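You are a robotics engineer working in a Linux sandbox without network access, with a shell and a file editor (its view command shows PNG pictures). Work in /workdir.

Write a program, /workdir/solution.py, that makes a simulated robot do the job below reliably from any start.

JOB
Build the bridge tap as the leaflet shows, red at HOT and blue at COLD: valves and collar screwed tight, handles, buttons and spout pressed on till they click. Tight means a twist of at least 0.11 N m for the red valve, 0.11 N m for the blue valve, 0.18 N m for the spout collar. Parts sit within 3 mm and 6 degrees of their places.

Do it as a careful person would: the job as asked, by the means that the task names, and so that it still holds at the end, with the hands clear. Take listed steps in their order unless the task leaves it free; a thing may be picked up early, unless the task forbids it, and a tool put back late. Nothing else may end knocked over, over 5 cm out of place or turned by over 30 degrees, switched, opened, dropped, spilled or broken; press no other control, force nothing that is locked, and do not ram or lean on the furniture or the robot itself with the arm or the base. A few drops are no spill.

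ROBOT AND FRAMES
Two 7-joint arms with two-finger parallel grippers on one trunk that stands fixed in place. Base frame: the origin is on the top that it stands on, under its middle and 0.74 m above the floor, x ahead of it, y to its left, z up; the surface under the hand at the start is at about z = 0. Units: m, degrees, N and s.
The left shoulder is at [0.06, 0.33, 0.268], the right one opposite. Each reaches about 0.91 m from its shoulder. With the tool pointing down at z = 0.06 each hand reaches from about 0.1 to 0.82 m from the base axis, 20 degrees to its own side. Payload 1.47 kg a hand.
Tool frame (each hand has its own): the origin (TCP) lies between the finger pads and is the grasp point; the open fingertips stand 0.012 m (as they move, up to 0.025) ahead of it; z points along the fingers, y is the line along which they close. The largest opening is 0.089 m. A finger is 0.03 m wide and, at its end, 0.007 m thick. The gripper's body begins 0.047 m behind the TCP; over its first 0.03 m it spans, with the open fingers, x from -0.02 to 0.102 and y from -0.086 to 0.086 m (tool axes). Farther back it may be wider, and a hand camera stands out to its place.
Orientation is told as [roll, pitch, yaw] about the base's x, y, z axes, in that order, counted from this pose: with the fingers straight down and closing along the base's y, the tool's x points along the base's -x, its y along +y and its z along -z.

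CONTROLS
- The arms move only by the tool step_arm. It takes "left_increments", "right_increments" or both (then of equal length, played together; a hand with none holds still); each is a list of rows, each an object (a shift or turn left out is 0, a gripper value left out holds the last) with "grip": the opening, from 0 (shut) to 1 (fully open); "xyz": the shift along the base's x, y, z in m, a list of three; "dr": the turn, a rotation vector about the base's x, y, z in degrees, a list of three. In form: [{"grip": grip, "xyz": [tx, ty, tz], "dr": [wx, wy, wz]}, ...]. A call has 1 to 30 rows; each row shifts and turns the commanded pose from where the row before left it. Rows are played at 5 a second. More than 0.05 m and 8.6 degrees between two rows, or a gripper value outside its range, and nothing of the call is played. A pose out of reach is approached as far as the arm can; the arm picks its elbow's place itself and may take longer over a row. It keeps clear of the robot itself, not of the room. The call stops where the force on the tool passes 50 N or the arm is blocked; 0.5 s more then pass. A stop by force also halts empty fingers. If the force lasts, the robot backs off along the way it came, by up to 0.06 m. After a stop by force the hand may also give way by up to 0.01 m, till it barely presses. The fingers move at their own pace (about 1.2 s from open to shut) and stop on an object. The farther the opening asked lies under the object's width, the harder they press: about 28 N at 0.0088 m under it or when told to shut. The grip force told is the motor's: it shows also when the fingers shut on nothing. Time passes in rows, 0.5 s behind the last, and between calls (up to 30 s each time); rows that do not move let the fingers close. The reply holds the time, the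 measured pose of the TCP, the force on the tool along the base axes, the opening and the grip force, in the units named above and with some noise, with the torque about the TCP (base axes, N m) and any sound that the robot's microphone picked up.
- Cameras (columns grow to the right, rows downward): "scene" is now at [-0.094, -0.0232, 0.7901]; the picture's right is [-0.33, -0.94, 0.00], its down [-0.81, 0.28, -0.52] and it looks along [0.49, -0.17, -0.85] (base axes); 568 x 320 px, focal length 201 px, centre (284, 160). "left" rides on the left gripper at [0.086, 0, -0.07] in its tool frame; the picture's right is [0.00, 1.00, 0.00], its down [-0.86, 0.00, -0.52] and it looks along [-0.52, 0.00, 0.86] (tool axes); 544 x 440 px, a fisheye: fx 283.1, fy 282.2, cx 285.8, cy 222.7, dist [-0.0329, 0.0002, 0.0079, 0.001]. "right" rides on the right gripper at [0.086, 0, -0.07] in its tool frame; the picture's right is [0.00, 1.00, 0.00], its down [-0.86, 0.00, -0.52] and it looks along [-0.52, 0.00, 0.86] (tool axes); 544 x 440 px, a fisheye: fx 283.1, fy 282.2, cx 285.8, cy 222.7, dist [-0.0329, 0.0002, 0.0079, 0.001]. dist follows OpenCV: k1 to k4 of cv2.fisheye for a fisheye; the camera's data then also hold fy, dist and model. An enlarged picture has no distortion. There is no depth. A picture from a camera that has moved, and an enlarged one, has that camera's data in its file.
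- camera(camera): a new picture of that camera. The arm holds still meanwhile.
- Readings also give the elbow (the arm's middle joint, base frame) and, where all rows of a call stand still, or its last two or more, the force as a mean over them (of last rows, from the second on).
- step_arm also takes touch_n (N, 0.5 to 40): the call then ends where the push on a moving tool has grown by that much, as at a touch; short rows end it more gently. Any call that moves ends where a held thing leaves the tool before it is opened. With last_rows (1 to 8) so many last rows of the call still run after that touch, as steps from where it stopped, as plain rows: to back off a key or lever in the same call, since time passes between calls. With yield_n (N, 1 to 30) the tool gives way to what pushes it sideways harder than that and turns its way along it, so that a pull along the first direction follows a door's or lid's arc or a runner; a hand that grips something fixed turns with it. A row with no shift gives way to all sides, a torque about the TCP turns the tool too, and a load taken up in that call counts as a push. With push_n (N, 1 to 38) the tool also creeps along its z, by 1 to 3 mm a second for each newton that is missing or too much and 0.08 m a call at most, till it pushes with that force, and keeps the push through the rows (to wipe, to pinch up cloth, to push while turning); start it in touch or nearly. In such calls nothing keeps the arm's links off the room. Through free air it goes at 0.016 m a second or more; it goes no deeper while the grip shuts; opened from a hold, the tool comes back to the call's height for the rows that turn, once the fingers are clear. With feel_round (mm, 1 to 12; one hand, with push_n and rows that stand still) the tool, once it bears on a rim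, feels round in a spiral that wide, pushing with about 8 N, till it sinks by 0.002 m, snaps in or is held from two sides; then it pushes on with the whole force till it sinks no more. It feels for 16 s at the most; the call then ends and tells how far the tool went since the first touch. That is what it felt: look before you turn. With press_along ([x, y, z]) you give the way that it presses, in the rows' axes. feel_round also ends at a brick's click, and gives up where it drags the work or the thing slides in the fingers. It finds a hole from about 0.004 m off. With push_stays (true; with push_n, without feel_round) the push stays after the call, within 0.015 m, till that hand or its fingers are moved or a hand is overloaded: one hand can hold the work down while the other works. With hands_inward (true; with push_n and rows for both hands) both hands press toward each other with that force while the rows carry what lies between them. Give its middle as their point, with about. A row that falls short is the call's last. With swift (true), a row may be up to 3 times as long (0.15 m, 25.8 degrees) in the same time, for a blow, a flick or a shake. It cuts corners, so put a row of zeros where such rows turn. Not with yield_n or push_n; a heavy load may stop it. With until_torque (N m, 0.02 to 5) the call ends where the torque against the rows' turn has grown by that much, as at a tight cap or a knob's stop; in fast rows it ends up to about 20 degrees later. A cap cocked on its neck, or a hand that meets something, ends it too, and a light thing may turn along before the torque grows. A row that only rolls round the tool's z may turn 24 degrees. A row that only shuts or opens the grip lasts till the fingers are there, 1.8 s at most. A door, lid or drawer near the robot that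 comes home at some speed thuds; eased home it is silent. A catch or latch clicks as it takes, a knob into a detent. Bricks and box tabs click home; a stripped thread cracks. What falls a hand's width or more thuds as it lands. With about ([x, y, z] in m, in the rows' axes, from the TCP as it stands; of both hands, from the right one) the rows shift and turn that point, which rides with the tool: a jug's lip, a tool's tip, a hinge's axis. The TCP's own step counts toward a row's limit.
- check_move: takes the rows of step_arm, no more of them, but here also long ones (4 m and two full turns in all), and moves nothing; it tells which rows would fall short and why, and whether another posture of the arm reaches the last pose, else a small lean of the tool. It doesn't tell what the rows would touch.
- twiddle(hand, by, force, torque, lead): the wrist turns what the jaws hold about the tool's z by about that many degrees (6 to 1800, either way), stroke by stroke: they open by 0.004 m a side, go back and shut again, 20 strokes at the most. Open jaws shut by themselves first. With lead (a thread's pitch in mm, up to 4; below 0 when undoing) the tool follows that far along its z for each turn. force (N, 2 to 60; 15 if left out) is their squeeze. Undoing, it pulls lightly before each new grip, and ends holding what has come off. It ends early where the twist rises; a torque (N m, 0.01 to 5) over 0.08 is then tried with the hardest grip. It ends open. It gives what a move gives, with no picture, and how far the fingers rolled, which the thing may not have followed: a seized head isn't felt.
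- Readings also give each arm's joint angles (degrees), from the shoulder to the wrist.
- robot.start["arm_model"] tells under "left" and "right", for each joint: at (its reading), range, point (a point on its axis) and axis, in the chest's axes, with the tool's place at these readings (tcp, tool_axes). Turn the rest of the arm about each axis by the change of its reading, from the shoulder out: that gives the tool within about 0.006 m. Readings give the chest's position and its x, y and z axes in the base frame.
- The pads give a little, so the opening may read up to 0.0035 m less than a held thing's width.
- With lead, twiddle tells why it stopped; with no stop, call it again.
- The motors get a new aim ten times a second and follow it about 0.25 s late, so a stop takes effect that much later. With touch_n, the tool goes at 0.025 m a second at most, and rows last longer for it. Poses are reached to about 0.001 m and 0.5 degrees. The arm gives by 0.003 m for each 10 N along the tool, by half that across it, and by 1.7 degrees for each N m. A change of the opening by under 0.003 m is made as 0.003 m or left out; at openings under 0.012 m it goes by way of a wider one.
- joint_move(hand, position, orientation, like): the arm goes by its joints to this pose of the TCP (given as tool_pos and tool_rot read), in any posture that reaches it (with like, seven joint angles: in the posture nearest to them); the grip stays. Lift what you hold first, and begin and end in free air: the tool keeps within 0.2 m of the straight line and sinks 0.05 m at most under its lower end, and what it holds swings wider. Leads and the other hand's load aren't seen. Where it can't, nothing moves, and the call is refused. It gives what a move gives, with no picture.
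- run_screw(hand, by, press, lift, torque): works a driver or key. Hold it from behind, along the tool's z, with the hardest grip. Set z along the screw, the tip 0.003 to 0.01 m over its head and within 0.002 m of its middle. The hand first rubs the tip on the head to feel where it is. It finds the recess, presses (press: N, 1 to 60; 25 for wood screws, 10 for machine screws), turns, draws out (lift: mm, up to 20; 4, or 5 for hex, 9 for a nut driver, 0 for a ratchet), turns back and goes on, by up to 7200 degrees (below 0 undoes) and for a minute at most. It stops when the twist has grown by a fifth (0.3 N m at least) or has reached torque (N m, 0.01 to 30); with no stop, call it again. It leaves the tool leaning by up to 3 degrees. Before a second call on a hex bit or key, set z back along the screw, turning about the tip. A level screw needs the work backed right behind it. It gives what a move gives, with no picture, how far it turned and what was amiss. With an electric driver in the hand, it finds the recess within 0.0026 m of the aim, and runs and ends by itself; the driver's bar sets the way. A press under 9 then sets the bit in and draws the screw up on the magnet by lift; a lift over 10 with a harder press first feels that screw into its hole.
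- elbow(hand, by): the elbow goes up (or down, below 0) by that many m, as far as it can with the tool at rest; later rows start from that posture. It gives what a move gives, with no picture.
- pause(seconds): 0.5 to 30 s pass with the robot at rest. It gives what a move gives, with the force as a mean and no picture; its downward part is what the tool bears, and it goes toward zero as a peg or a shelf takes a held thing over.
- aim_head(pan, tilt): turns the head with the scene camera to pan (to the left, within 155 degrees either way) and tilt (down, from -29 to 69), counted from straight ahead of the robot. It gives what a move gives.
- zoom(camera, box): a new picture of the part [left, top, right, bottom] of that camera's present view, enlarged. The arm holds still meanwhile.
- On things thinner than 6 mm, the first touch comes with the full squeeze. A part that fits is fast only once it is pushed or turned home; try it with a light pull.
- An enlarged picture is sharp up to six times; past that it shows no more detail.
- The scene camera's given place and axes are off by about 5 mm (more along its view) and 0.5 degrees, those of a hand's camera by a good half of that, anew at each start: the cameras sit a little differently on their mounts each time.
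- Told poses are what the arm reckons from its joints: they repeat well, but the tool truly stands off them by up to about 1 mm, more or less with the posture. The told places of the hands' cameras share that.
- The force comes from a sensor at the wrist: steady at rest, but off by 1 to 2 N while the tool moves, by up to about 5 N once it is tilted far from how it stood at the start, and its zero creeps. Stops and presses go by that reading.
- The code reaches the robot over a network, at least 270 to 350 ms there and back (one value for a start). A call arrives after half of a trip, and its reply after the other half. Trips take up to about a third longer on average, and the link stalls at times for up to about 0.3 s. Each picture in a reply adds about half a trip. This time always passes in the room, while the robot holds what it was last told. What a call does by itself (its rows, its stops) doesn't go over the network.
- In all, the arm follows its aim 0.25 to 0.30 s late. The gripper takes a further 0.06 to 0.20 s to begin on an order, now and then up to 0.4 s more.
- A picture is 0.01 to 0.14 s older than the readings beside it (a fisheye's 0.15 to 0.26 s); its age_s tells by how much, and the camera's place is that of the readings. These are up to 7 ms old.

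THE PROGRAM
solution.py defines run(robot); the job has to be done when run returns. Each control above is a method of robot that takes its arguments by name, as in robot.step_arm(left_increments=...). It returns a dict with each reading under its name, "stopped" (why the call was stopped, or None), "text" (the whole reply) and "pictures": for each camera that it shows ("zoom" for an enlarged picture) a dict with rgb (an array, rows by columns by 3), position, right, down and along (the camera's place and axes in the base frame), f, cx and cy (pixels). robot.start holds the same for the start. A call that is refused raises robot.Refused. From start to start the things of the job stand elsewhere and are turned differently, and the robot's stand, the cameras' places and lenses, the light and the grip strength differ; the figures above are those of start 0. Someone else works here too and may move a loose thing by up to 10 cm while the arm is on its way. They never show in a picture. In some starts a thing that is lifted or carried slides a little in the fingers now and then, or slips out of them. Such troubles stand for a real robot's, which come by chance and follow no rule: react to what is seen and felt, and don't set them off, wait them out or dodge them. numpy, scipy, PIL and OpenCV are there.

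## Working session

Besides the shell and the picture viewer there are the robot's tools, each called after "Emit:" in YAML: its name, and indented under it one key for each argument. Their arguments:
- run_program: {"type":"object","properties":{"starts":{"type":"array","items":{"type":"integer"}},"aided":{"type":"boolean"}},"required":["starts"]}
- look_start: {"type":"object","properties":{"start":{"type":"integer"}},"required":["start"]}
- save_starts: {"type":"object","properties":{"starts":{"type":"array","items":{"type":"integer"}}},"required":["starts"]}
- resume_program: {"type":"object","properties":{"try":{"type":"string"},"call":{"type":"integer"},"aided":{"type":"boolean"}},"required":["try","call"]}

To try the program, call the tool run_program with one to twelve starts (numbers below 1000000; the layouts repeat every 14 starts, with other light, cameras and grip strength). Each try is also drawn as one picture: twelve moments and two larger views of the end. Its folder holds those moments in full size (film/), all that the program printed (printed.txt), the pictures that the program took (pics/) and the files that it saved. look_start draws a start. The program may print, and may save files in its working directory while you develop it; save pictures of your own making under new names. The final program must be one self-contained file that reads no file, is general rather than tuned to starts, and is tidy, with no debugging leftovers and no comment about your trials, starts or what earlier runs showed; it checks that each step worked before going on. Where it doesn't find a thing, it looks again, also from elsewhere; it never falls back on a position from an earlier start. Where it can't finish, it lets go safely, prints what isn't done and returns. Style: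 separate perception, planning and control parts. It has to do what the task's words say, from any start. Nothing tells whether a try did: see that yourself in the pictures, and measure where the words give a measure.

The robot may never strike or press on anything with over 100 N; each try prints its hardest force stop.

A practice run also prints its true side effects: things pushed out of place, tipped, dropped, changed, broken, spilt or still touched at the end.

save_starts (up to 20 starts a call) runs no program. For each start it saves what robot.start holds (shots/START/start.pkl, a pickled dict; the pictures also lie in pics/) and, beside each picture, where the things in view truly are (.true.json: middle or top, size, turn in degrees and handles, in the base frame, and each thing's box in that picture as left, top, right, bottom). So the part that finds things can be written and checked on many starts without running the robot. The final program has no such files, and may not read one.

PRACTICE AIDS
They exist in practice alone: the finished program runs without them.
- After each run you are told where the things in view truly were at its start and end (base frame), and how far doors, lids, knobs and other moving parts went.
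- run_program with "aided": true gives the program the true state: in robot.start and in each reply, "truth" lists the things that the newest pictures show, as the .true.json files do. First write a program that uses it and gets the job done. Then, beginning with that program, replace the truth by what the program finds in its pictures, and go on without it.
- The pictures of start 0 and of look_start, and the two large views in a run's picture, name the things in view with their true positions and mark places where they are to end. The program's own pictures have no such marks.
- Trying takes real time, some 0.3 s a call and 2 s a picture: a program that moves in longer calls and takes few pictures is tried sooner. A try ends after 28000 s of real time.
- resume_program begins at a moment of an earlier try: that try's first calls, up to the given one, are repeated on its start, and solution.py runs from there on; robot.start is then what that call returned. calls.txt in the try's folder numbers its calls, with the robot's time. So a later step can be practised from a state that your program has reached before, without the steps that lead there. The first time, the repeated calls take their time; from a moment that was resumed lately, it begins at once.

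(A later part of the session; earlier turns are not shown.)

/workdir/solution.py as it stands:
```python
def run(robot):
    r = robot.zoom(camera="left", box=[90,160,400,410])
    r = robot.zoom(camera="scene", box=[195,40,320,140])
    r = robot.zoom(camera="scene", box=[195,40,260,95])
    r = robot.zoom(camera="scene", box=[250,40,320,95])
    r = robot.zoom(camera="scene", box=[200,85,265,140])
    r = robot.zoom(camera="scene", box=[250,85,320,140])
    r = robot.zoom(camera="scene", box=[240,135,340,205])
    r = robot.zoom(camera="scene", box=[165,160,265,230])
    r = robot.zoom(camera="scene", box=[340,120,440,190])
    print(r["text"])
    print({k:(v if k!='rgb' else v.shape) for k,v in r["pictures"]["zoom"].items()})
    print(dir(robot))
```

Emit:
run_program:
  starts: [1]

```text
start 1: the program ran to its end; ended at 5 s after 9 calls; force stops 0; side effects: none; picture: runs/003_start1/film.png
truly, at the start (base frame, m): valve shroud middle [0.108, -0.185, 0.016], turned 39.0 degrees; valve shroud middle [0.371, -0.097, 0.016], turned 42.0 degrees; nylon bush middle [0.535, -0.325, 0.013], turned 41.0 degrees; red valve middle [0.113, 0.092, 0.012], turned -107.0 degrees; cross handle middle [0.226, 0.371, 0.011], turned -83.0 degrees; red index button middle [0.299, 0.042, 0.008], turned -1.0 degrees; blue valve middle [0.115, 0.192, 0.012], turned -179.0 degrees; cross handle middle [0.379, 0.111, 0.011], turned 74.0 degrees; blue index button middle [0.291, 0.095, 0.008], turned -177.0 degrees; spout collar middle [0.305, -0.199, 0.013], turned 147.0 degrees; swan neck spout middle [0.219, -0.471, 0.092], turned -35.0 degrees; leaflet middle [0.573, 0.011, 0.133], turned -81.0 degrees; spout block middle [0.231, -0.453, 0.02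], turned -35.0 degrees; valve block middle [0.2, 0.2, 0.01], turned -90.0 degrees
truly, at the end (base frame, m): valve shroud middle [0.108, -0.185, 0.016], turned 39.0 degrees; valve shroud middle [0.371, -0.097, 0.016], turned 42.0 degrees; nylon bush middle [0.535, -0.325, 0.013], turned 41.0 degrees; red valve middle [0.113, 0.092, 0.012], turned -107.0 degrees; cross handle middle [0.226, 0.371, 0.011], turned -83.0 degrees; red index button middle [0.299, 0.042, 0.008], turned -1.0 degrees; blue valve middle [0.115, 0.192, 0.012], turned -179.0 degrees; cross handle middle [0.379, 0.111, 0.011], turned 74.0 degrees; blue index button middle [0.291, 0.095, 0.008], turned -177.0 degrees; spout collar middle [0.305, -0.199, 0.013], turned 147.0 degrees; swan neck spout middle [0.219, -0.471, 0.092], turned -35.0 degrees; leaflet middle [0.573, 0.011, 0.133], turned -81.0 degrees; spout block middle [0.231, -0.453, 0.02], turned -35.0 degrees; valve block middle [0.2, 0.2, 0.01], turned -90.0 degrees
4.57 times; it has an f, cx and cy of its own
{'position': array([-0.0959, -0.008 ,  0.7849]), 'right': array([-0.1232, -0.9924,  0.    ]), 'down': array([-0.885 ,  0.1099, -0.4524]), 'along': array([ 0.449 , -0.0557, -0.8918]), 'f': 970.6, 'cx': -200.6, 'cy': 182.9, 'age_s': 0.121, 'rgb': (320, 568, 3)}
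['Refused', '__class__', '__delattr__', '__dict__', '__dir__', '__doc__', '__eq__', '__firstlineno__', '__format__', '__ge__', '__getattr__', '__getattribute__', '__getstate__', '__gt__', '__hash__', '__init__', '__init_subclass__', '__le__', '__lt__', '__module__', '__ne__', '__new__', '__reduce__', '__reduce_ex__', '__repr__', '__setattr__', '__sizeof__', '__static_attributes__', '__str__', '__subclasshook__', '__weakref__', '_answer', '_n', 'start']
```

```bash
cd /workdir; ls -R runs/003_start1; cat runs/003_start1/calls.txt; cat runs/003_start1/printed.txt; cat > mont.py <<'E'
import sys,cv2,numpy as np
def mont(files,out,cols=2,scale=1.0,label=True):
    ims=[cv2.imread(f) if isinstance(f,str) else f for f in files]
    ims=[cv2.resize(i,None,fx=scale,fy=scale,interpolation=cv2.INTER_CUBIC if scale>1 else cv2.INTER_AREA) for i in ims]
    h=max(i.shape[0] for i in ims);w=max(i.shape[1] for i in ims)
    rows=(len(ims)+cols-1)//cols
    M=np.zeros((rows*h,cols*w,3),np.uint8)
    for k,i in enumerate(ims):
        y,x=k//cols*h,k%cols*w
        M[y:y+i.shape[0],x:x+i.shape[1]]=i
        if label and isinstance(files[k],str): cv2.putText(M,files[k].split('/')[-1],(x+3,y+12),0,0.4,(0,255,255),1)
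    cv2.imwrite(out,M)
if __name__=='__main__':
    mont(sys.argv[4:],sys.argv[1],int(sys.argv[2]),float(sys.argv[3]))
E
python3 mont.py m.png 2 1.3 $(ls runs/003_start1/pics/*zoom*.png | sed -n 3,6p); python3 mont.py m2.png 2 1.3 $(ls runs/003_start1/pics/*zoom*.png | sed -n '1p;7,9p')
```

```text
runs/003_start1:
calls.txt
film
film.png
pics
printed.txt
solution.py

runs/003_start1/film:
00_0s.png
01_0s.png
02_0s.png
03_0s.png
04_0s.png
05_0s.png
06_5s.png
07_5s.png
08_5s.png
09_5s.png
10_5s.png
11_5s.png

runs/003_start1/pics:
000_left.json
000_left.png
000_right.json
000_right.png
000_scene.json
000_scene.png
001_zoom.json
001_zoom.png
002_zoom.json
002_zoom.png
003_zoom.json
003_zoom.png
004_zoom.json
004_zoom.png
005_zoom.json
005_zoom.png
006_zoom.json
006_zoom.png
007_zoom.json
007_zoom.png
008_zoom.json
008_zoom.png
009_zoom.json
009_zoom.png
1 0.2 s zoom
2 0.8 s zoom
3 1.3 s zoom
4 1.9 s zoom
5 2.4 s zoom
6 3.0 s zoom
7 3.5 s zoom
8 4.1 s zoom
9 4.6 s zoom
4.57 times; it has an f, cx and cy of its own
{'position': array([-0.0959, -0.008 ,  0.7849]), 'right': array([-0.1232, -0.9924,  0.    ]), 'down': array([-0.885 ,  0.1099, -0.4524]), 'along': array([ 0.449 , -0.0557, -0.8918]), 'f': 970.6, 'cx': -200.6, 'cy': 182.9, 'age_s': 0.121, 'rgb': (320, 568, 3)}
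['Refused', '__class__', '__delattr__', '__dict__', '__dir__', '__doc__', '__eq__', '__firstlineno__', '__format__', '__ge__', '__getattr__', '__getattribute__', '__getstate__', '__gt__', '__hash__', '__init__', '__init_subclass__', '__le__', '__lt__', '__module__', '__ne__', '__new__', '__reduce__', '__reduce_ex__', '__repr__', '__setattr__', '__sizeof__', '__static_attributes__', '__str__', '__subclasshook__', '__weakref__', '_answer', '_n', 'start']
```

View /workdir/m.png

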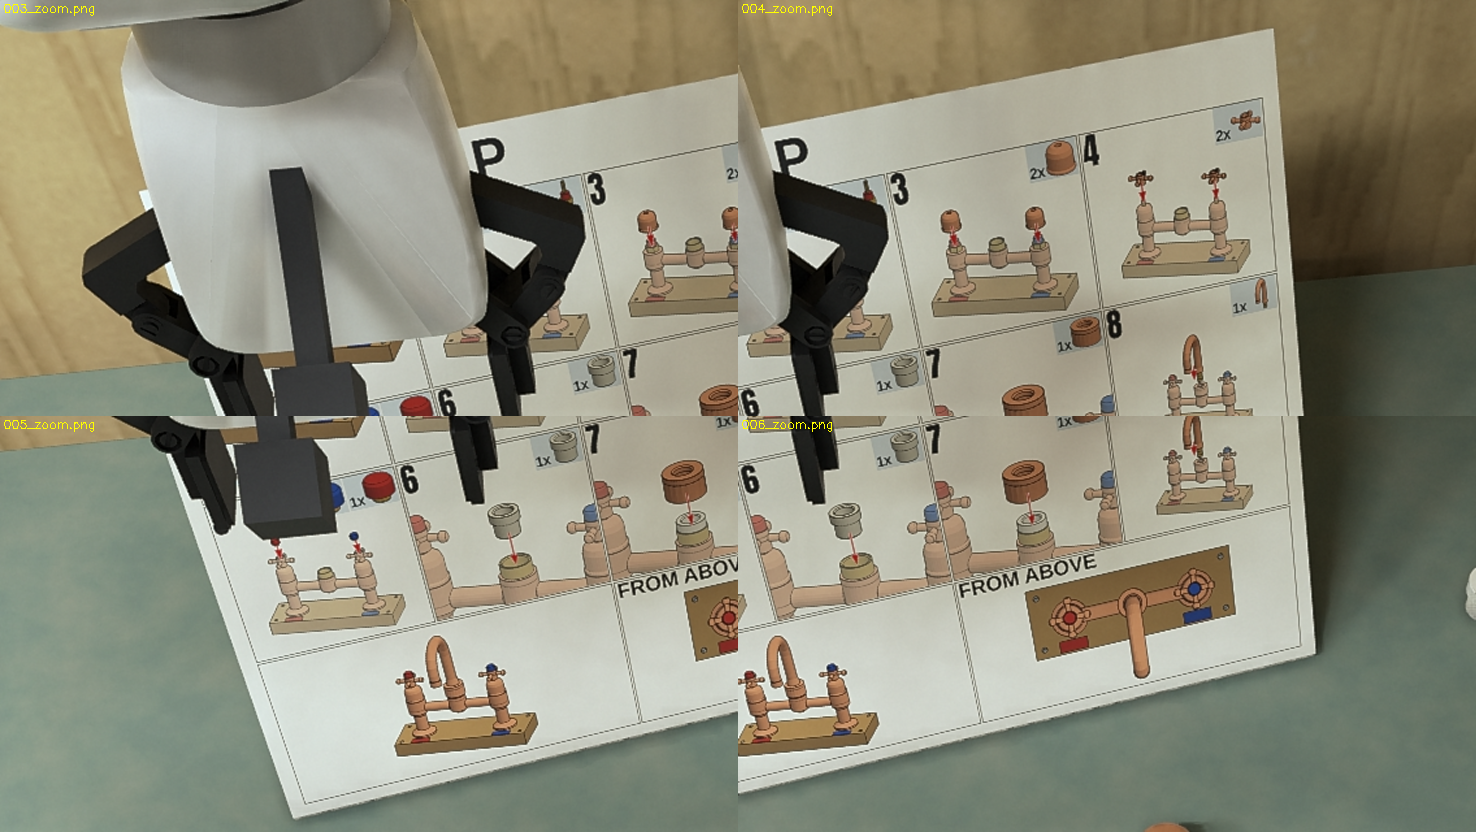

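View /workdir/m2.png

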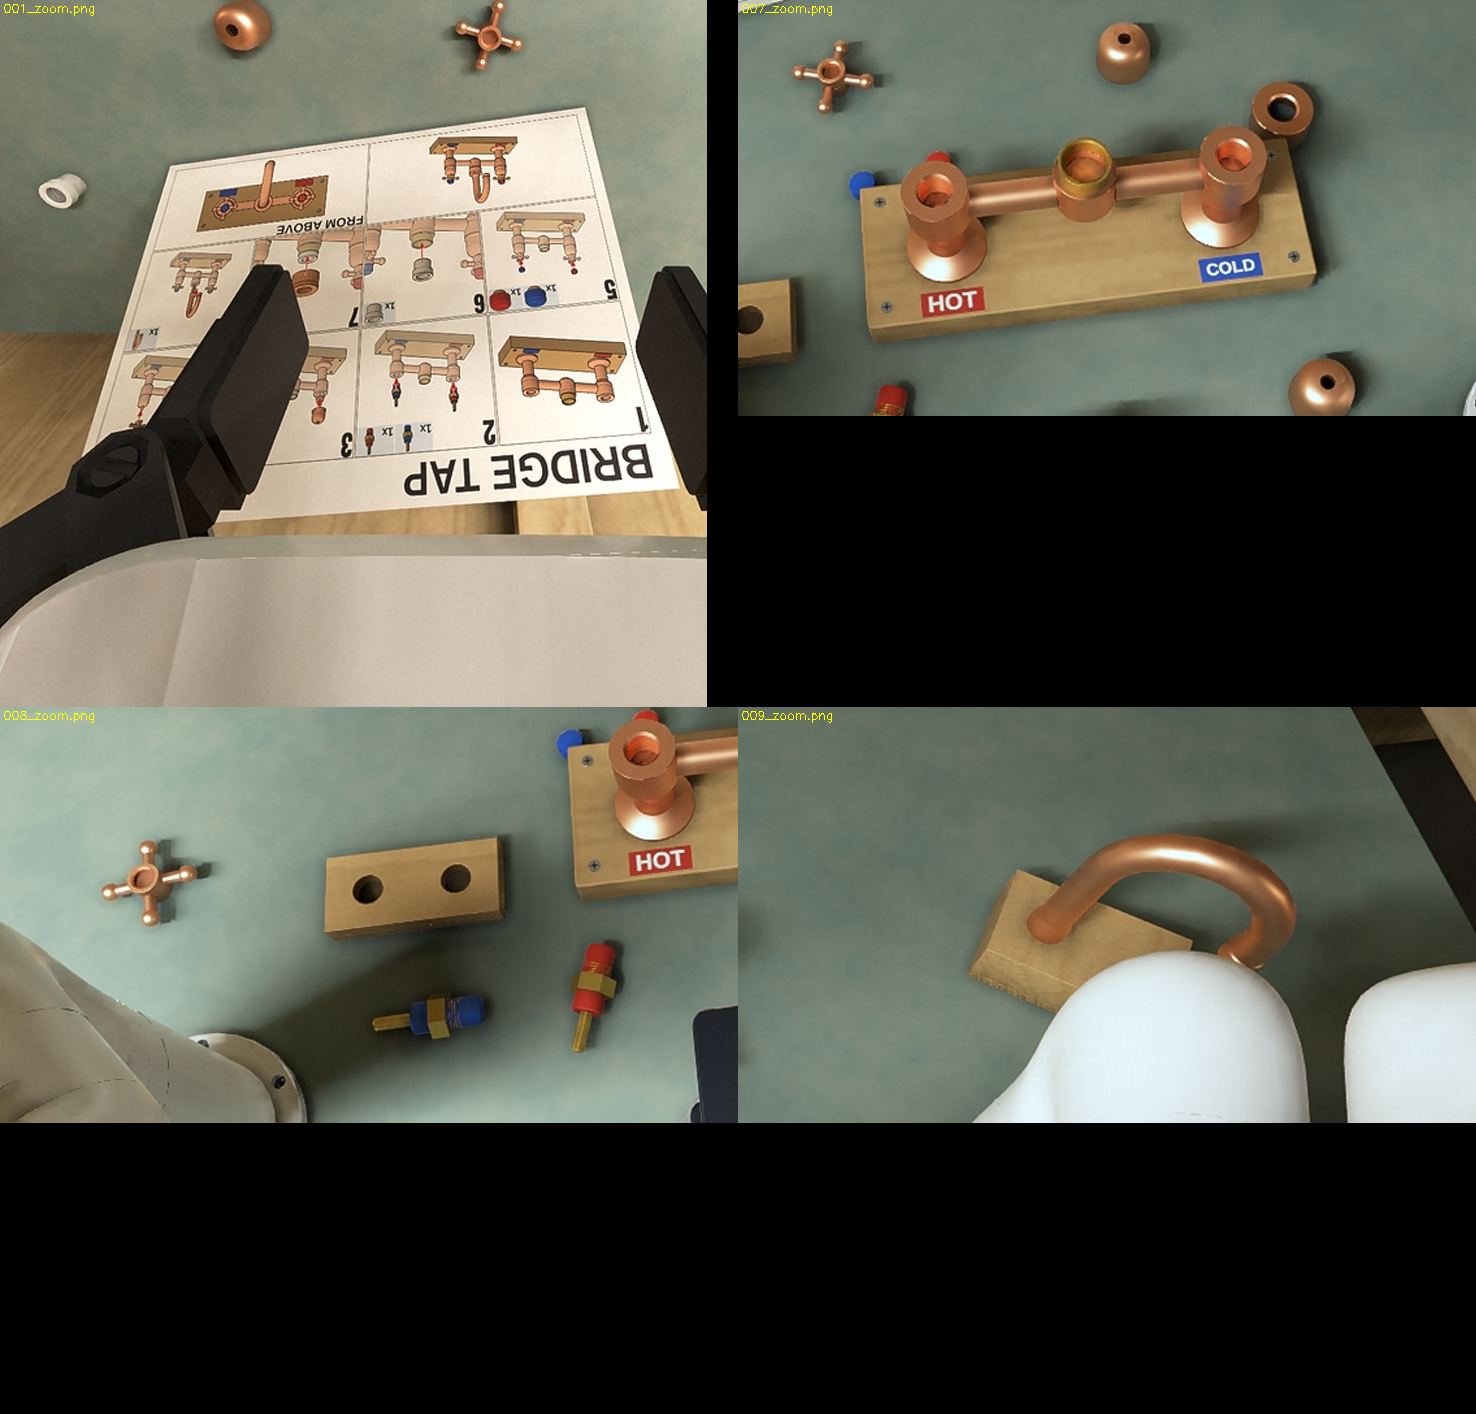

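View /workdir/runs/003_start1/film.png

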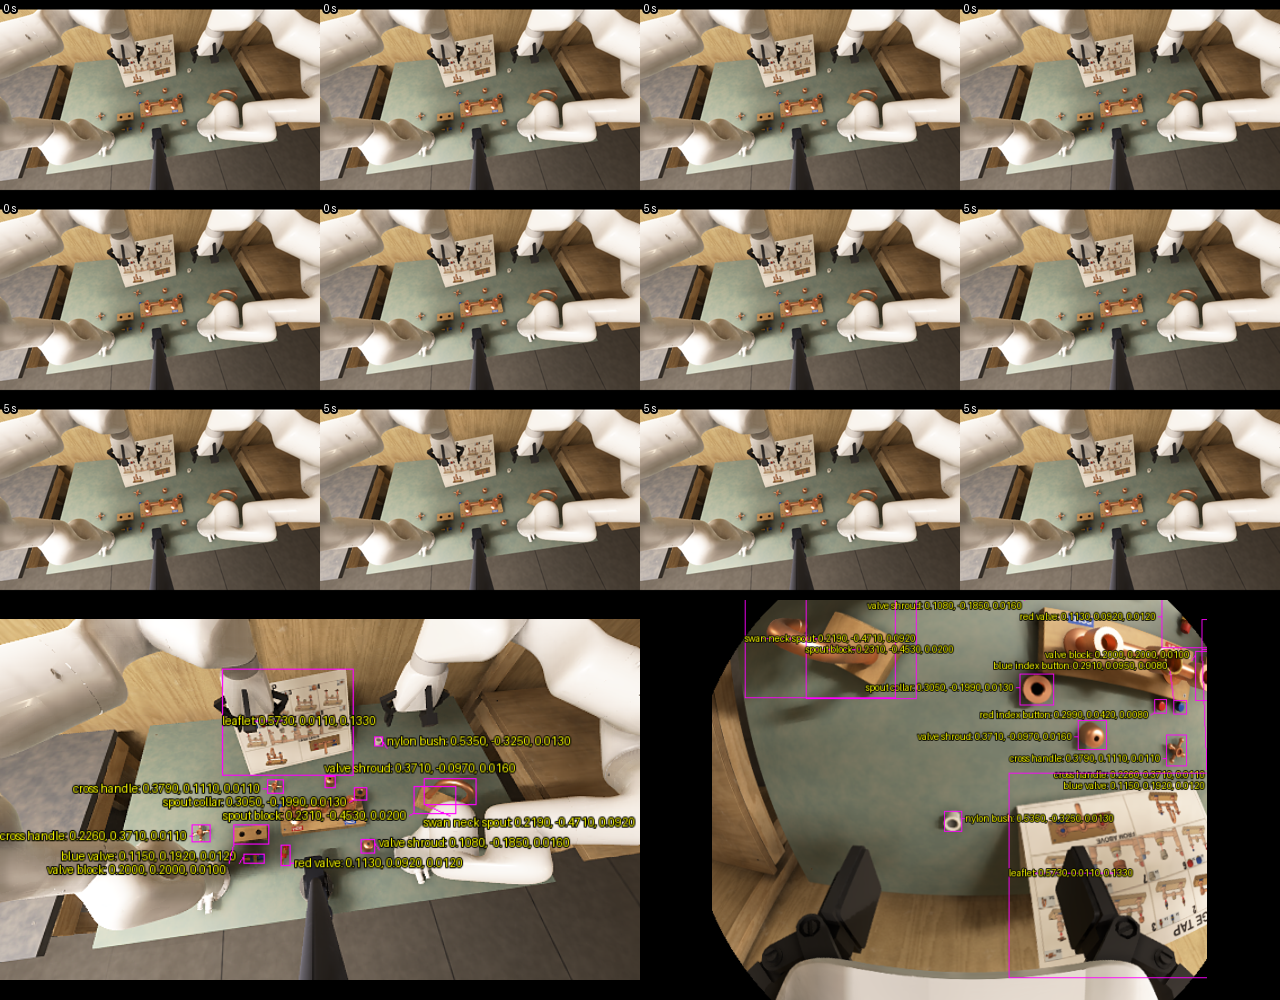

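```bash
cd /workdir; python3 mont.py m.png 3 1.0 $(for i in 2 3 4 5 6 7 8 9 10 11 12 13; do echo shots/$i/pics/000_scene.png; done)
```

```text
(no output)
```

View /workdir/m.png

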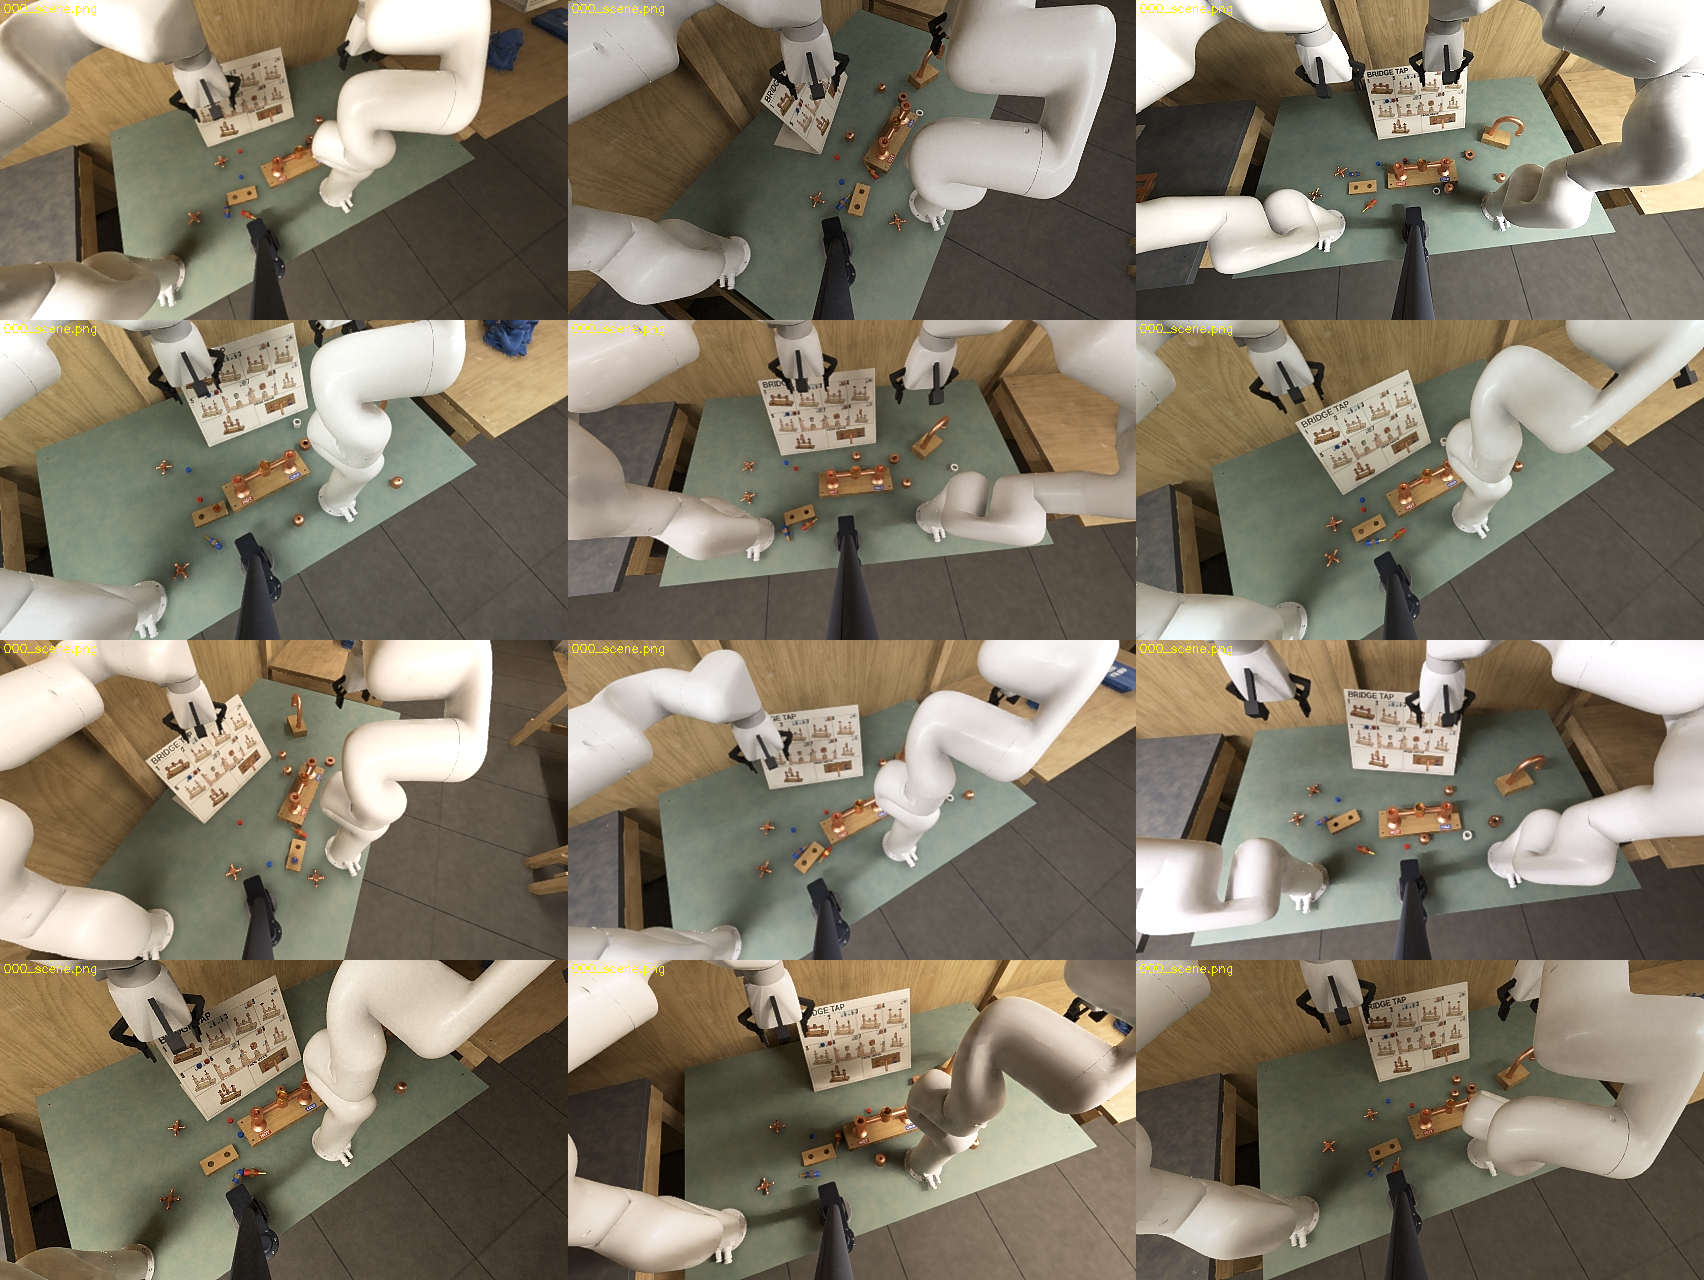

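```bash
cd /workdir; cat runs/003_start1/pics/001_zoom.json; echo; cat runs/003_start1/pics/000_left.json; echo; python3 - <<'E'
import pickle
for s in range(14):
    d=pickle.load(open(f'shots/{s}/start.pkl','rb'))
    p=d['pictures']
    print(s,[(p[c]['f'],p[c]['cx'],p[c]['cy'],p[c].get('fy'),p[c]['rgb'].shape[:2]) for c in ('scene','left','right')],p['left']['dist'])
    print('    ',d['left_joint angles'],d['right_joint angles'])
E
mkdir -p exp; cat > exp/base.py <<'E'
import numpy as np, cv2, time, pickle, json
from scipy.spatial.transform import Rotation as Rot
R0=np.diag([-1.,1,-1])
def rot_of(rpy): return Rot.from_euler('xyz',rpy,degrees=True).as_matrix()@R0
def rpy_of(R): return Rot.from_matrix(R@R0.T).as_euler('xyz',degrees=True)
def project(p,P):
    P=np.atleast_2d(P)-p['position']
    x,y,z=P@p['right'],P@p['down'],P@p['along']
    if p.get('model')=='fisheye':
        r=np.hypot(x,y)+1e-12; th=np.arctan2(r,z); k=p['dist']
        td=th*(1+k[0]*th**2+k[1]*th**4+k[2]*th**6+k[3]*th**8)
        return np.c_[p['cx']+p['f']*td*x/r,p['cy']+p['fy']*td*y/r]
    return np.c_[p['cx']+p['f']*x/z,p['cy']+p['f']*y/z]
class X:
    def __init__(s,robot):
        s.r=robot; s.st=dict(robot.start); s.n=0
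        s.lens=dict(f=283.1,fy=282.2,cx=285.8,cy=222.7,dist=[-0.0329,0.0002,0.0079,0.001],model='fisheye')
    def call(s,name,**k):
        t=time.time()
        try: r=getattr(s.r,name)(**k)
        except s.r.Refused as e:
            print('REFUSED',name,e); return None
        s.st.update({a:b for a,b in r.items()})
        s.dt=time.time()-t
        return r
    def pose(s,h): return np.array(s.st[h+'_tool_pos']),rot_of(s.st[h+'_tool_rot'])
    def rows(s,h,p,R,step=0.04,astep=8,grip=None):
        p0,Rc=s.pose(h); d=np.array(p)-p0; w=Rot.from_matrix(R@Rc.T).as_rotvec(degrees=True)
        n=max(1,int(np.ceil(max(np.linalg.norm(d)/step,np.linalg.norm(w)/astep))))
        row={'xyz':(d/n).tolist(),'dr':(w/n).tolist()}
        if grip is not None: row['grip']=grip
        return [row]*n
    def go(s,h,p,R=None,step=0.04,grip=None,astep=8,**k):
        if R is None: R=s.pose(h)[1]
        if np.shape(R)==(3,): R=rot_of(R)
        rows=s.rows(h,p,R,step,astep,grip)
        for i in range(0,len(rows),30):
            r=s.call('step_arm',**{h+'_increments':rows[i:i+30]},**k)
            if r is None or r['stopped']: break
        s.show(h); return r
    def show(s,h):
        st=s.st; print(h,'t',st['t'],st[h+'_tool_pos'],st[h+'_tool_rot'],'F',st[h+'_contact_force'],'M',st[h+'_moment'],'gap',st[h+'_finger_gap'],st[h+'_grasp_force'],st[h+'_joint angles'],'stopped',st['stopped'],'dt %.1f'%s.dt)
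    def cam(s,h):
        p,R=s.pose(h); a=np.array([-0.5177,0,0.8556]); 
        return dict(position=p+R@[0.086,0,-0.07],right=R@[0,1,0],along=R@a,down=R@np.cross(a,[0,1,0]),**s.lens)
    def zoom(s,h,P,rad):
        c=s.cam(h); u=project(c,P)[0]; w=283*rad/np.linalg.norm(np.array(P)-c['position'])
        box=[int(u[0]-w),int(u[1]-w),int(u[0]+w),int(u[1]+w)]
        box=[max(0,box[0]),max(0,box[1]),min(544,box[2]),min(440,box[3])]
        r=s.call('zoom',camera=h,box=box)
        if r: print('zoom',box,r['text'][:100],'dt %.1f'%s.dt)
        return r
E
cat > exp/e1.py <<'E'
def run(robot):
    x=X(robot)
    r=x.go('left',[0.25,0.2,0.25],[0,0,0]); print(r['text']); print(r.keys(), r['pictures'].keys())
    r=x.call('check_move',left_increments=[{'xyz':[-0.2,-0.15,-0.2]}]); print(r)
    r=x.call('check_move',left_increments=[{'xyz':[-0.05,0,-0.2]}]); print(r)
    r=x.call('zoom',camera='scene',box=[250,95,320,135])
    r=x.call('zoom',camera='scene',box=[240,200,330,290])
    # valves from above
    x.go('left',[0.22,0.16,0.10],[0,0,0]); x.call('camera',camera='left')
    x.zoom('left',[0.115,0.192,0.012],0.045); x.zoom('left',[0.113,0.092,0.012],0.045);x.zoom('left',[0.2,0.2,0.02],0.065)
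    x.go('left',[0.33,0.2,0.10],[0,0,0]); x.go('left',[0.29,0.371,0.08],[0,0,0]); x.zoom('left',[0.226,0.371,0.011],0.04)
    x.go('left',[0.36,0.08,0.18],[0,0,0]);x.go('left',[0.36,0.08,0.08],[0,0,0]); x.zoom('left',[0.295,0.07,0.008],0.045)
    x.zoom('left',[0.379,0.111,0.011],0.04)
    x.go('left',[0.36,0.08,0.2],[0,0,0]);x.go('left',[0.29,-0.03,0.2],[0,0,0]);x.call('camera',camera='left')
    x.zoom('left',[0.22,0.03,0.08],0.04);x.zoom('left',[0.2,-0.05,0.08],0.04);x.zoom('left',[0.2,-0.13,0.08],0.04)
    x.zoom('left',[0.305,-0.199,0.013],0.04);x.zoom('left',[0.371,-0.097,0.013],0.04)
    print(x.call('camera',camera='left')['text'])
E
cat exp/base.py exp/e1.py > solution.py
```

```text
{"position": [0.2927, 0.0978, 0.4013], "right": [0.0017, 1.0, 0.0013], "down": [0.8558, -0.0021, 0.5173], "along": [0.5173, 0.0002, -0.8558], "f": 338.9, "cx": 365.7, "cy": 143.4, "age_s": 0.236}
{"position": [0.2928, 0.0979, 0.4013], "right": [0.0006, 1.0, 0.001], "down": [0.8558, -0.001, 0.5172], "along": [0.5172, 0.0005, -0.8558], "f": 283.1, "cx": 285.8, "cy": 222.7, "fy": 282.2, "dist": [-0.0329, 0.0002, 0.0079, 0.001], "model": "fisheye", "age_s": 0.216}
0 [(200.8, 284.0, 160.0, None, (320, 568)), (283.1, 285.8, 222.7, 282.2, (440, 544)), (283.1, 285.8, 222.7, 282.2, (440, 544))] [-0.0329  0.0002  0.0079  0.001 ]
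     [55.2, -2.3, 1.3, 94.9, 0.1, 87.4, -123.6] [-62.0, -16.6, 32.8, 110.8, 8.9, 83.4, 148.7]
1 [(212.3, 284.0, 160.0, None, (320, 568)), (283.1, 285.8, 222.7, 282.2, (440, 544)), (283.1, 285.8, 222.7, 282.2, (440, 544))] [-0.0329  0.0002  0.0079  0.001 ]
     [49.1, -16.8, -11.2, 116.8, -3.3, 79.7, -141.0] [69.6, -52.1, -39.6, 131.6, -30.4, 92.8, -138.9]
2 [(208.1, 284.0, 160.0, None, (320, 568)), (283.1, 285.8, 222.7, 282.2, (440, 544)), (283.1, 285.8, 222.7, 282.2, (440, 544))] [-0.0329  0.0002  0.0079  0.001 ]
     [48.1, -6.6, 5.6, 101.6, 0.7, 84.9, -126.3] [-55.3, -23.6, 18.5, 125.0, 7.5, 77.6, 140.1]
3 [(236.3, 284.0, 160.0, None, (320, 568)), (283.1, 285.8, 222.7, 282.2, (440, 544)), (283.1, 285.8, 222.7, 282.2, (440, 544))] [-0.0329  0.0002  0.0079  0.001 ]
     [46.5, -4.9, 8.0, 98.9, 0.7, 86.0, -125.5] [-56.9, -37.1, 26.5, 118.6, 15.7, 95.3, 146.2]
4 [(197.9, 284.0, 160.0, None, (320, 568)), (283.1, 285.8, 222.7, 282.2, (440, 544)), (283.1, 285.8, 222.7, 282.2, (440, 544))] [-0.0329  0.0002  0.0079  0.001 ]
     [60.5, -29.0, -22.2, 115.3, -10.6, 91.8, -139.6] [56.1, -19.2, -17.4, 110.4, -5.7, 88.1, -140.2]
5 [(244.4, 284.0, 160.0, None, (320, 568)), (283.1, 285.8, 222.7, 282.2, (440, 544)), (283.1, 285.8, 222.7, 282.2, (440, 544))] [-0.0329  0.0002  0.0079  0.001 ]
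     [46.3, 6.9, 4.6, 90.9, -0.6, 82.2, -129.0] [-73.1, -21.3, 41.7, 119.8, 14.4, 76.8, 143.2]
6 [(207.7, 284.0, 160.0, None, (320, 568)), (283.1, 285.8, 222.7, 282.2, (440, 544)), (283.1, 285.8, 222.7, 282.2, (440, 544))] [-0.0329  0.0002  0.0079  0.001 ]
     [34.3, -11.7, 3.7, 106.9, 0.8, 84.8, -142.0] [61.2, -43.1, -24.2, 127.0, -16.3, 93.3, -138.0]
7 [(230.4, 284.0, 160.0, None, (320, 568)), (283.1, 285.8, 222.7, 282.2, (440, 544)), (283.1, 285.8, 222.7, 282.2, (440, 544))] [-0.0329  0.0002  0.0079  0.001 ]
     [33.3, 10.4, 7.4, 80.6, -1.3, 89.1, -139.3] [-84.0, -14.1, -4.0, 106.0, -1.1, 87.9, 92.2]
8 [(226.4, 284.0, 160.0, None, (320, 568)), (283.1, 285.8, 222.7, 282.2, (440, 544)), (283.1, 285.8, 222.7, 282.2, (440, 544))] [-0.0329  0.0002  0.0079  0.001 ]
     [29.3, 9.5, 12.1, 88.8, -2.1, 81.9, -138.7] [-60.2, -21.3, 29.9, 115.3, 10.5, 83.6, 146.8]
9 [(215.3, 284.0, 160.0, None, (320, 568)), (283.1, 285.8, 222.7, 282.2, (440, 544)), (283.1, 285.8, 222.7, 282.2, (440, 544))] [-0.0329  0.0002  0.0079  0.001 ]
     [43.4, 2.9, 4.9, 99.8, -0.2, 77.2, -131.6] [-67.8, -13.9, -3.2, 104.6, -0.8, 89.2, 109.1]
10 [(226.9, 284.0, 160.0, None, (320, 568)), (283.1, 285.8, 222.7, 282.2, (440, 544)), (283.1, 285.8, 222.7, 282.2, (440, 544))] [-0.0329  0.0002  0.0079  0.001 ]
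     [85.8, -44.9, -42.2, 111.0, -29.3, 103.5, -134.4] [55.2, -19.6, -17.0, 115.6, -5.7, 83.3, -140.2]
11 [(255.2, 284.0, 160.0, None, (320, 568)), (283.1, 285.8, 222.7, 282.2, (440, 544)), (283.1, 285.8, 222.7, 282.2, (440, 544))] [-0.0329  0.0002  0.0079  0.001 ]
     [53.4, -3.1, 2.3, 94.6, 0.1, 88.5, -124.3] [-87.5, -13.5, -1.1, 103.1, -0.3, 90.4, 91.4]
12 [(237.4, 284.0, 160.0, None, (320, 568)), (283.1, 285.8, 222.7, 282.2, (440, 544)), (283.1, 285.8, 222.7, 282.2, (440, 544))] [-0.0329  0.0002  0.0079  0.001 ]
     [39.0, 0.0, 6.7, 93.0, 0.0, 87.0, -134.3] [-66.1, -13.7, -4.7, 103.7, -1.1, 89.9, 109.4]
13 [(221.5, 284.0, 160.0, None, (320, 568)), (283.1, 285.8, 222.7, 282.2, (440, 544)), (283.1, 285.8, 222.7, 282.2, (440, 544))] [-0.0329  0.0002  0.0079  0.001 ]
     [40.5, 0.4, 4.6, 87.7, 0.0, 92.0, -134.8] [-44.5, -41.6, 12.0, 123.3, 8.0, 97.5, 145.5]
```

Emit:
run_program:
  starts: [1]

```text
start 1: the program ran to its end; ended at 26 s after 26 calls; force stops 0; side effects: none; picture: runs/004_start1/film.png
truly, at the start (base frame, m): valve shroud middle [0.108, -0.185, 0.016], turned 39.0 degrees; valve shroud middle [0.371, -0.097, 0.016], turned 42.0 degrees; nylon bush middle [0.535, -0.325, 0.013], turned 41.0 degrees; red valve middle [0.113, 0.092, 0.012], turned -107.0 degrees; cross handle middle [0.226, 0.371, 0.011], turned -83.0 degrees; red index button middle [0.299, 0.042, 0.008], turned -1.0 degrees; blue valve middle [0.115, 0.192, 0.012], turned -179.0 degrees; cross handle middle [0.379, 0.111, 0.011], turned 74.0 degrees; blue index button middle [0.291, 0.095, 0.008], turned -177.0 degrees; spout collar middle [0.305, -0.199, 0.013], turned 147.0 degrees; swan neck spout middle [0.219, -0.471, 0.092], turned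 -35.0 degrees; leaflet middle [0.573, 0.011, 0.133], turned -81.0 degrees; spout block middle [0.231, -0.453, 0.02], turned -35.0 degrees; valve block middle [0.2, 0.2, 0.01], turned -90.0 degrees
truly, at the end (base frame, m): valve shroud middle [0.108, -0.185, 0.016], turned 39.0 degrees; valve shroud middle [0.371, -0.097, 0.016], turned 42.0 degrees; nylon bush middle [0.535, -0.325, 0.013], turned 41.0 degrees; red valve middle [0.113, 0.092, 0.012], turned -107.0 degrees; cross handle middle [0.226, 0.371, 0.011], turned -83.0 degrees; red index button middle [0.299, 0.042, 0.008], turned -1.0 degrees; blue valve middle [0.115, 0.192, 0.012], turned -179.0 degrees; cross handle middle [0.379, 0.111, 0.011], turned 74.0 degrees; blue index button middle [0.291, 0.095, 0.008], turned -177.0 degrees; spout collar middle [0.305, -0.199, 0.013], turned 147.0 degrees; swan neck spout middle [0.219, -0.471, 0.092], turned -35.0 degrees; leaflet middle [0.573, 0.011, 0.133], turned -81.0 degrees; valve block middle [0.2, 0.2, 0.01], turned -90.0 degrees; spout block middle [0.231, -0.453, 0.02], turned -35.0 degrees
ed by [-15.0, 0.0, 0.0] degrees about the base axes)", 'left hand would fall short': "row 1 (row 1: the arm would meet the robot's body; short by 0.02 m and 0.0 degrees; no clear posture reaches the last pose from here; it does with the tool turned by [-15.0, 0.0, 0.0] degrees about the base axes)", 'pictures': {}}
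{'stopped': None, 'text': 'every row is in reach', 'every row is in reach': '', 'pictures': {}}
left t 5.2 [0.2201, 0.1602, 0.1004] [0.2, 0.0, 0.0] F [-0.1, 0.0, 0.4] M [-0.02, -0.02, 0.0] gap 0.0888 0.1 [50.7, -38.8, -4.9, 172.6, -4.3, 46.3, -130.1] stopped None dt 1.0
zoom [266, 0, 422, 118] 2.36 times; it has an f, cx and cy of its own dt 1.0
zoom [91, 0, 237, 119] 1.88 times; it has an f, cx and cy of its own dt 0.9
zoom [243, 77, 461, 295] 1.93 times; it has an f, cx and cy of its own dt 0.8
left t 9.1 [0.3302, 0.2006, 0.1] [0.0, 0.1, 0.0] F [-0.4, 0.2, 0.0] M [-0.04, -0.07, 0.0] gap 0.0888 0.0 [42.4, -21.7, -18.3, 160.8, -10.3, 40.4, -146.8] stopped None dt 0.9
left t 11.8 [0.2904, 0.37, 0.0802] [0.0, 0.0, 0.0] F [0.0, 0.0, -0.1] M [0.0, 0.0, 0.0] gap 0.0888 0.0 [20.0, -40.0, -38.6, 172.7, -33.9, 46.0, -166.4] stopped None dt 1.3
zoom [207, 32, 368, 193] 2.57 times; it has an f, cx and cy of its own dt 0.9
left t 15.6 [0.36, 0.082, 0.1804] [0.0, 0.0, 0.1] F [-0.2, -0.1, -0.1] M [0.01, -0.04, 0.0] gap 0.0888 0.0 [54.5, -12.4, -14.4, 137.9, -3.8, 54.1, -137.3] stopped None dt 1.8
left t 17.1 [0.3598, 0.08, 0.0792] [0.1, 0.1, -0.3] F [-0.4, 0.1, 0.3] M [-0.03, -0.05, -0.02] gap 0.0888 0.0 [54.3, 0.2, -14.5, 144.5, 0.1, 35.4, -140.6] stopped None dt 0.8
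zoom [175, 23, 353, 201] 2.21 times; it has an f, cx and cy of its own dt 0.8
zoom [271, 188, 399, 316] 3.85 times; it has an f, cx and cy of its own dt 0.8
left t 20.7 [0.3595, 0.0785, 0.1994] [-0.2, -0.2, 0.2] F [0.0, -0.1, -0.2] M [0.01, 0.0, -0.01] gap 0.0888 0.0 [53.1, -13.7, -12.5, 135.9, -3.4, 57.2, -137.1] stopped None dt 1.2
left t 22.4 [0.2897, -0.0302, 0.201] [0.0, 0.3, -0.2] F [-0.1, 0.4, 0.2] M [-0.08, -0.01, 0.01] gap 0.0888 0.0 [59.9, -6.2, -2.4, 128.3, 0.0, 57.9, -122.8] stopped None dt 0.8
zoom [317, 42, 429, 155] 3.12 times; it has an f, cx and cy of its own dt 0.9
zoom [196, 8, 313, 125] 2.87 times; it has an f, cx and cy of its own dt 0.8
zoom [92, 27, 197, 132] 2.54 times; it has an f, cx and cy of its own dt 0.8
zoom [97, 146, 167, 216] 5.02 times; it has an f, cx and cy of its own dt 0.8
zoom [189, 196, 261, 268] 7.03 times; it has an f, cx and cy of its own dt 0.8
taken
```

```bash
cd /workdir; ls runs/*1/pics | grep png | tail -70 | tr '\n' ' '
```

```text
000_left.png 000_right.png 000_scene.png 000_left.png 000_right.png 000_scene.png 001_zoom.png 002_zoom.png 003_zoom.png 004_zoom.png 005_zoom.png 006_zoom.png 007_zoom.png 008_zoom.png 009_zoom.png 000_left.png 000_right.png 000_scene.png 004_zoom.png 005_zoom.png 008_left.png 009_zoom.png 010_zoom.png 011_zoom.png 015_zoom.png 019_zoom.png 020_zoom.png 024_left.png 025_zoom.png 026_zoom.png 027_zoom.png 028_zoom.png 029_zoom.png 030_left.png 
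```

```bash
cd /workdir; head -c 2500 runs/004_start1/printed.txt; cd runs/004_start1/pics; python3 /workdir/mont.py /workdir/m.png 3 1 004_zoom.png 005_zoom.png 008_left.png 009_zoom.png 010_zoom.png 011_zoom.png 015_zoom.png 019_zoom.png 020_zoom.png;  python3 /workdir/mont.py /workdir/m2.png 3 1 024_left.png 025_zoom.png 026_zoom.png 027_zoom.png 028_zoom.png 029_zoom.png; cat 009_zoom.json
```

```text
left t 1.8 [0.25, 0.2001, 0.2498] [-0.1, -0.2, 0.1] F [0.0, 0.2, 0.2] M [-0.03, -0.02, 0.0] gap 0.0888 0.1 [45.8, -52.4, -8.4, 153.5, -6.8, 78.5, -137.9] stopped None dt 1.0
t: 1.8
left_tool_pos: [0.25, 0.2001, 0.2498]
left_tool_rot: [-0.1, -0.2, 0.1]
left_contact_force: [0.0, 0.2, 0.2]
left_moment: [-0.03, -0.02, 0.0]
left_finger_gap: 0.0888
left_grasp_force: 0.1
left_joint angles: [45.8, -52.4, -8.4, 153.5, -6.8, 78.5, -137.9]
left_elbow: [-0.0739, 0.479, 0.4881]
right_tool_pos: [0.3583, -0.2927, 0.3161]
right_tool_rot: [-0.2, -0.1, 0.0]
right_contact_force: [-0.2, -0.1, 0.0]
right_moment: [0.02, -0.02, 0.0]
right_finger_gap: 0.0888
right_grasp_force: 0.0
right_joint angles: [69.6, -52.1, -39.7, 131.6, -30.4, 92.7, -139.0]
right_elbow: [0.02, -0.535, 0.4799]
left joints allow a turn about the tool's z of: [120.0, -330.0]
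chest position: [-0.0001, -0.0001, 0.268]
chest axes: [[1.0, 0.0, 0.0], [0.0, 1.0, 0.0], [0.0, 0.0, 1.0]]
head pan, tilt: [-7.1, 63.1]
dict_keys(['stopped', 'text', 't', 'left_tool_pos', 'left_tool_rot', 'left_contact_force', 'left_moment', 'left_finger_gap', 'left_grasp_force', 'left_joint angles', 'left_elbow', 'right_tool_pos', 'right_tool_rot', 'right_contact_force', 'right_moment', 'right_finger_gap', 'right_grasp_force', 'right_joint angles', 'right_elbow', "left joints allow a turn about the tool's z of", 'chest position', 'chest axes', 'head pan, tilt', 'pictures']) dict_keys([])
{'stopped': None, 'text': "left hand would fall short: row 1 (row 1: the arm would meet the robot's body; short by 0.02 m and 0.0 degrees; no clear posture reaches the last pose from here; it does with the tool turned by [-15.0, 0.0, 0.0] degrees about the base axes)", 'left hand would fall short': "row 1 (row 1: the arm would meet the robot's body; short by 0.02 m and 0.0 degrees; no clear posture reaches the last pose from here; it does with the tool turned by [-15.0, 0.0, 0.0] degrees about the base axes)", 'pictures': {}}
{'stopped': None, 'text': 'every row is in reach', 'every row is in reach': '', 'pictures': {}}
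left t 5.2 [0.2201, 0.1602, 0.1004] [0.2, 0.0, 0.0] F [-0.1, 0.0, 0.4] M [-0.02, -0.02, 0.0] gap 0.0888 0.1 [50.7, -38.8, -4.9, 172.6, -4.3, 46.3, -130.1] stopped None dt 1.0
zoom [266, 0, 422, 118] 2.36 times; it has an f, cx and cy of its own dt 1.0
zoom [91, 0, 237, 119] 1.88 times; it has an f, cx and cy of its own dt 0.9
zoom [243, 77, 461, 295] 1.93 times; it has an f, cx and cy of its own dt 0.8
left t 9.1 [0.3302, 0.2006, 0.1] [0.{"position": [0.1333, 0.1598, 0.1703], "right": [0.0004, 1.0, 0.0005], "down": [0.8559, -0.0007, 0.5173], "along": [0.5173, 0.0002, -0.8559], "f": 668.6, "cx": 61.4, "cy": 798.5, "age_s": 0.237}
```

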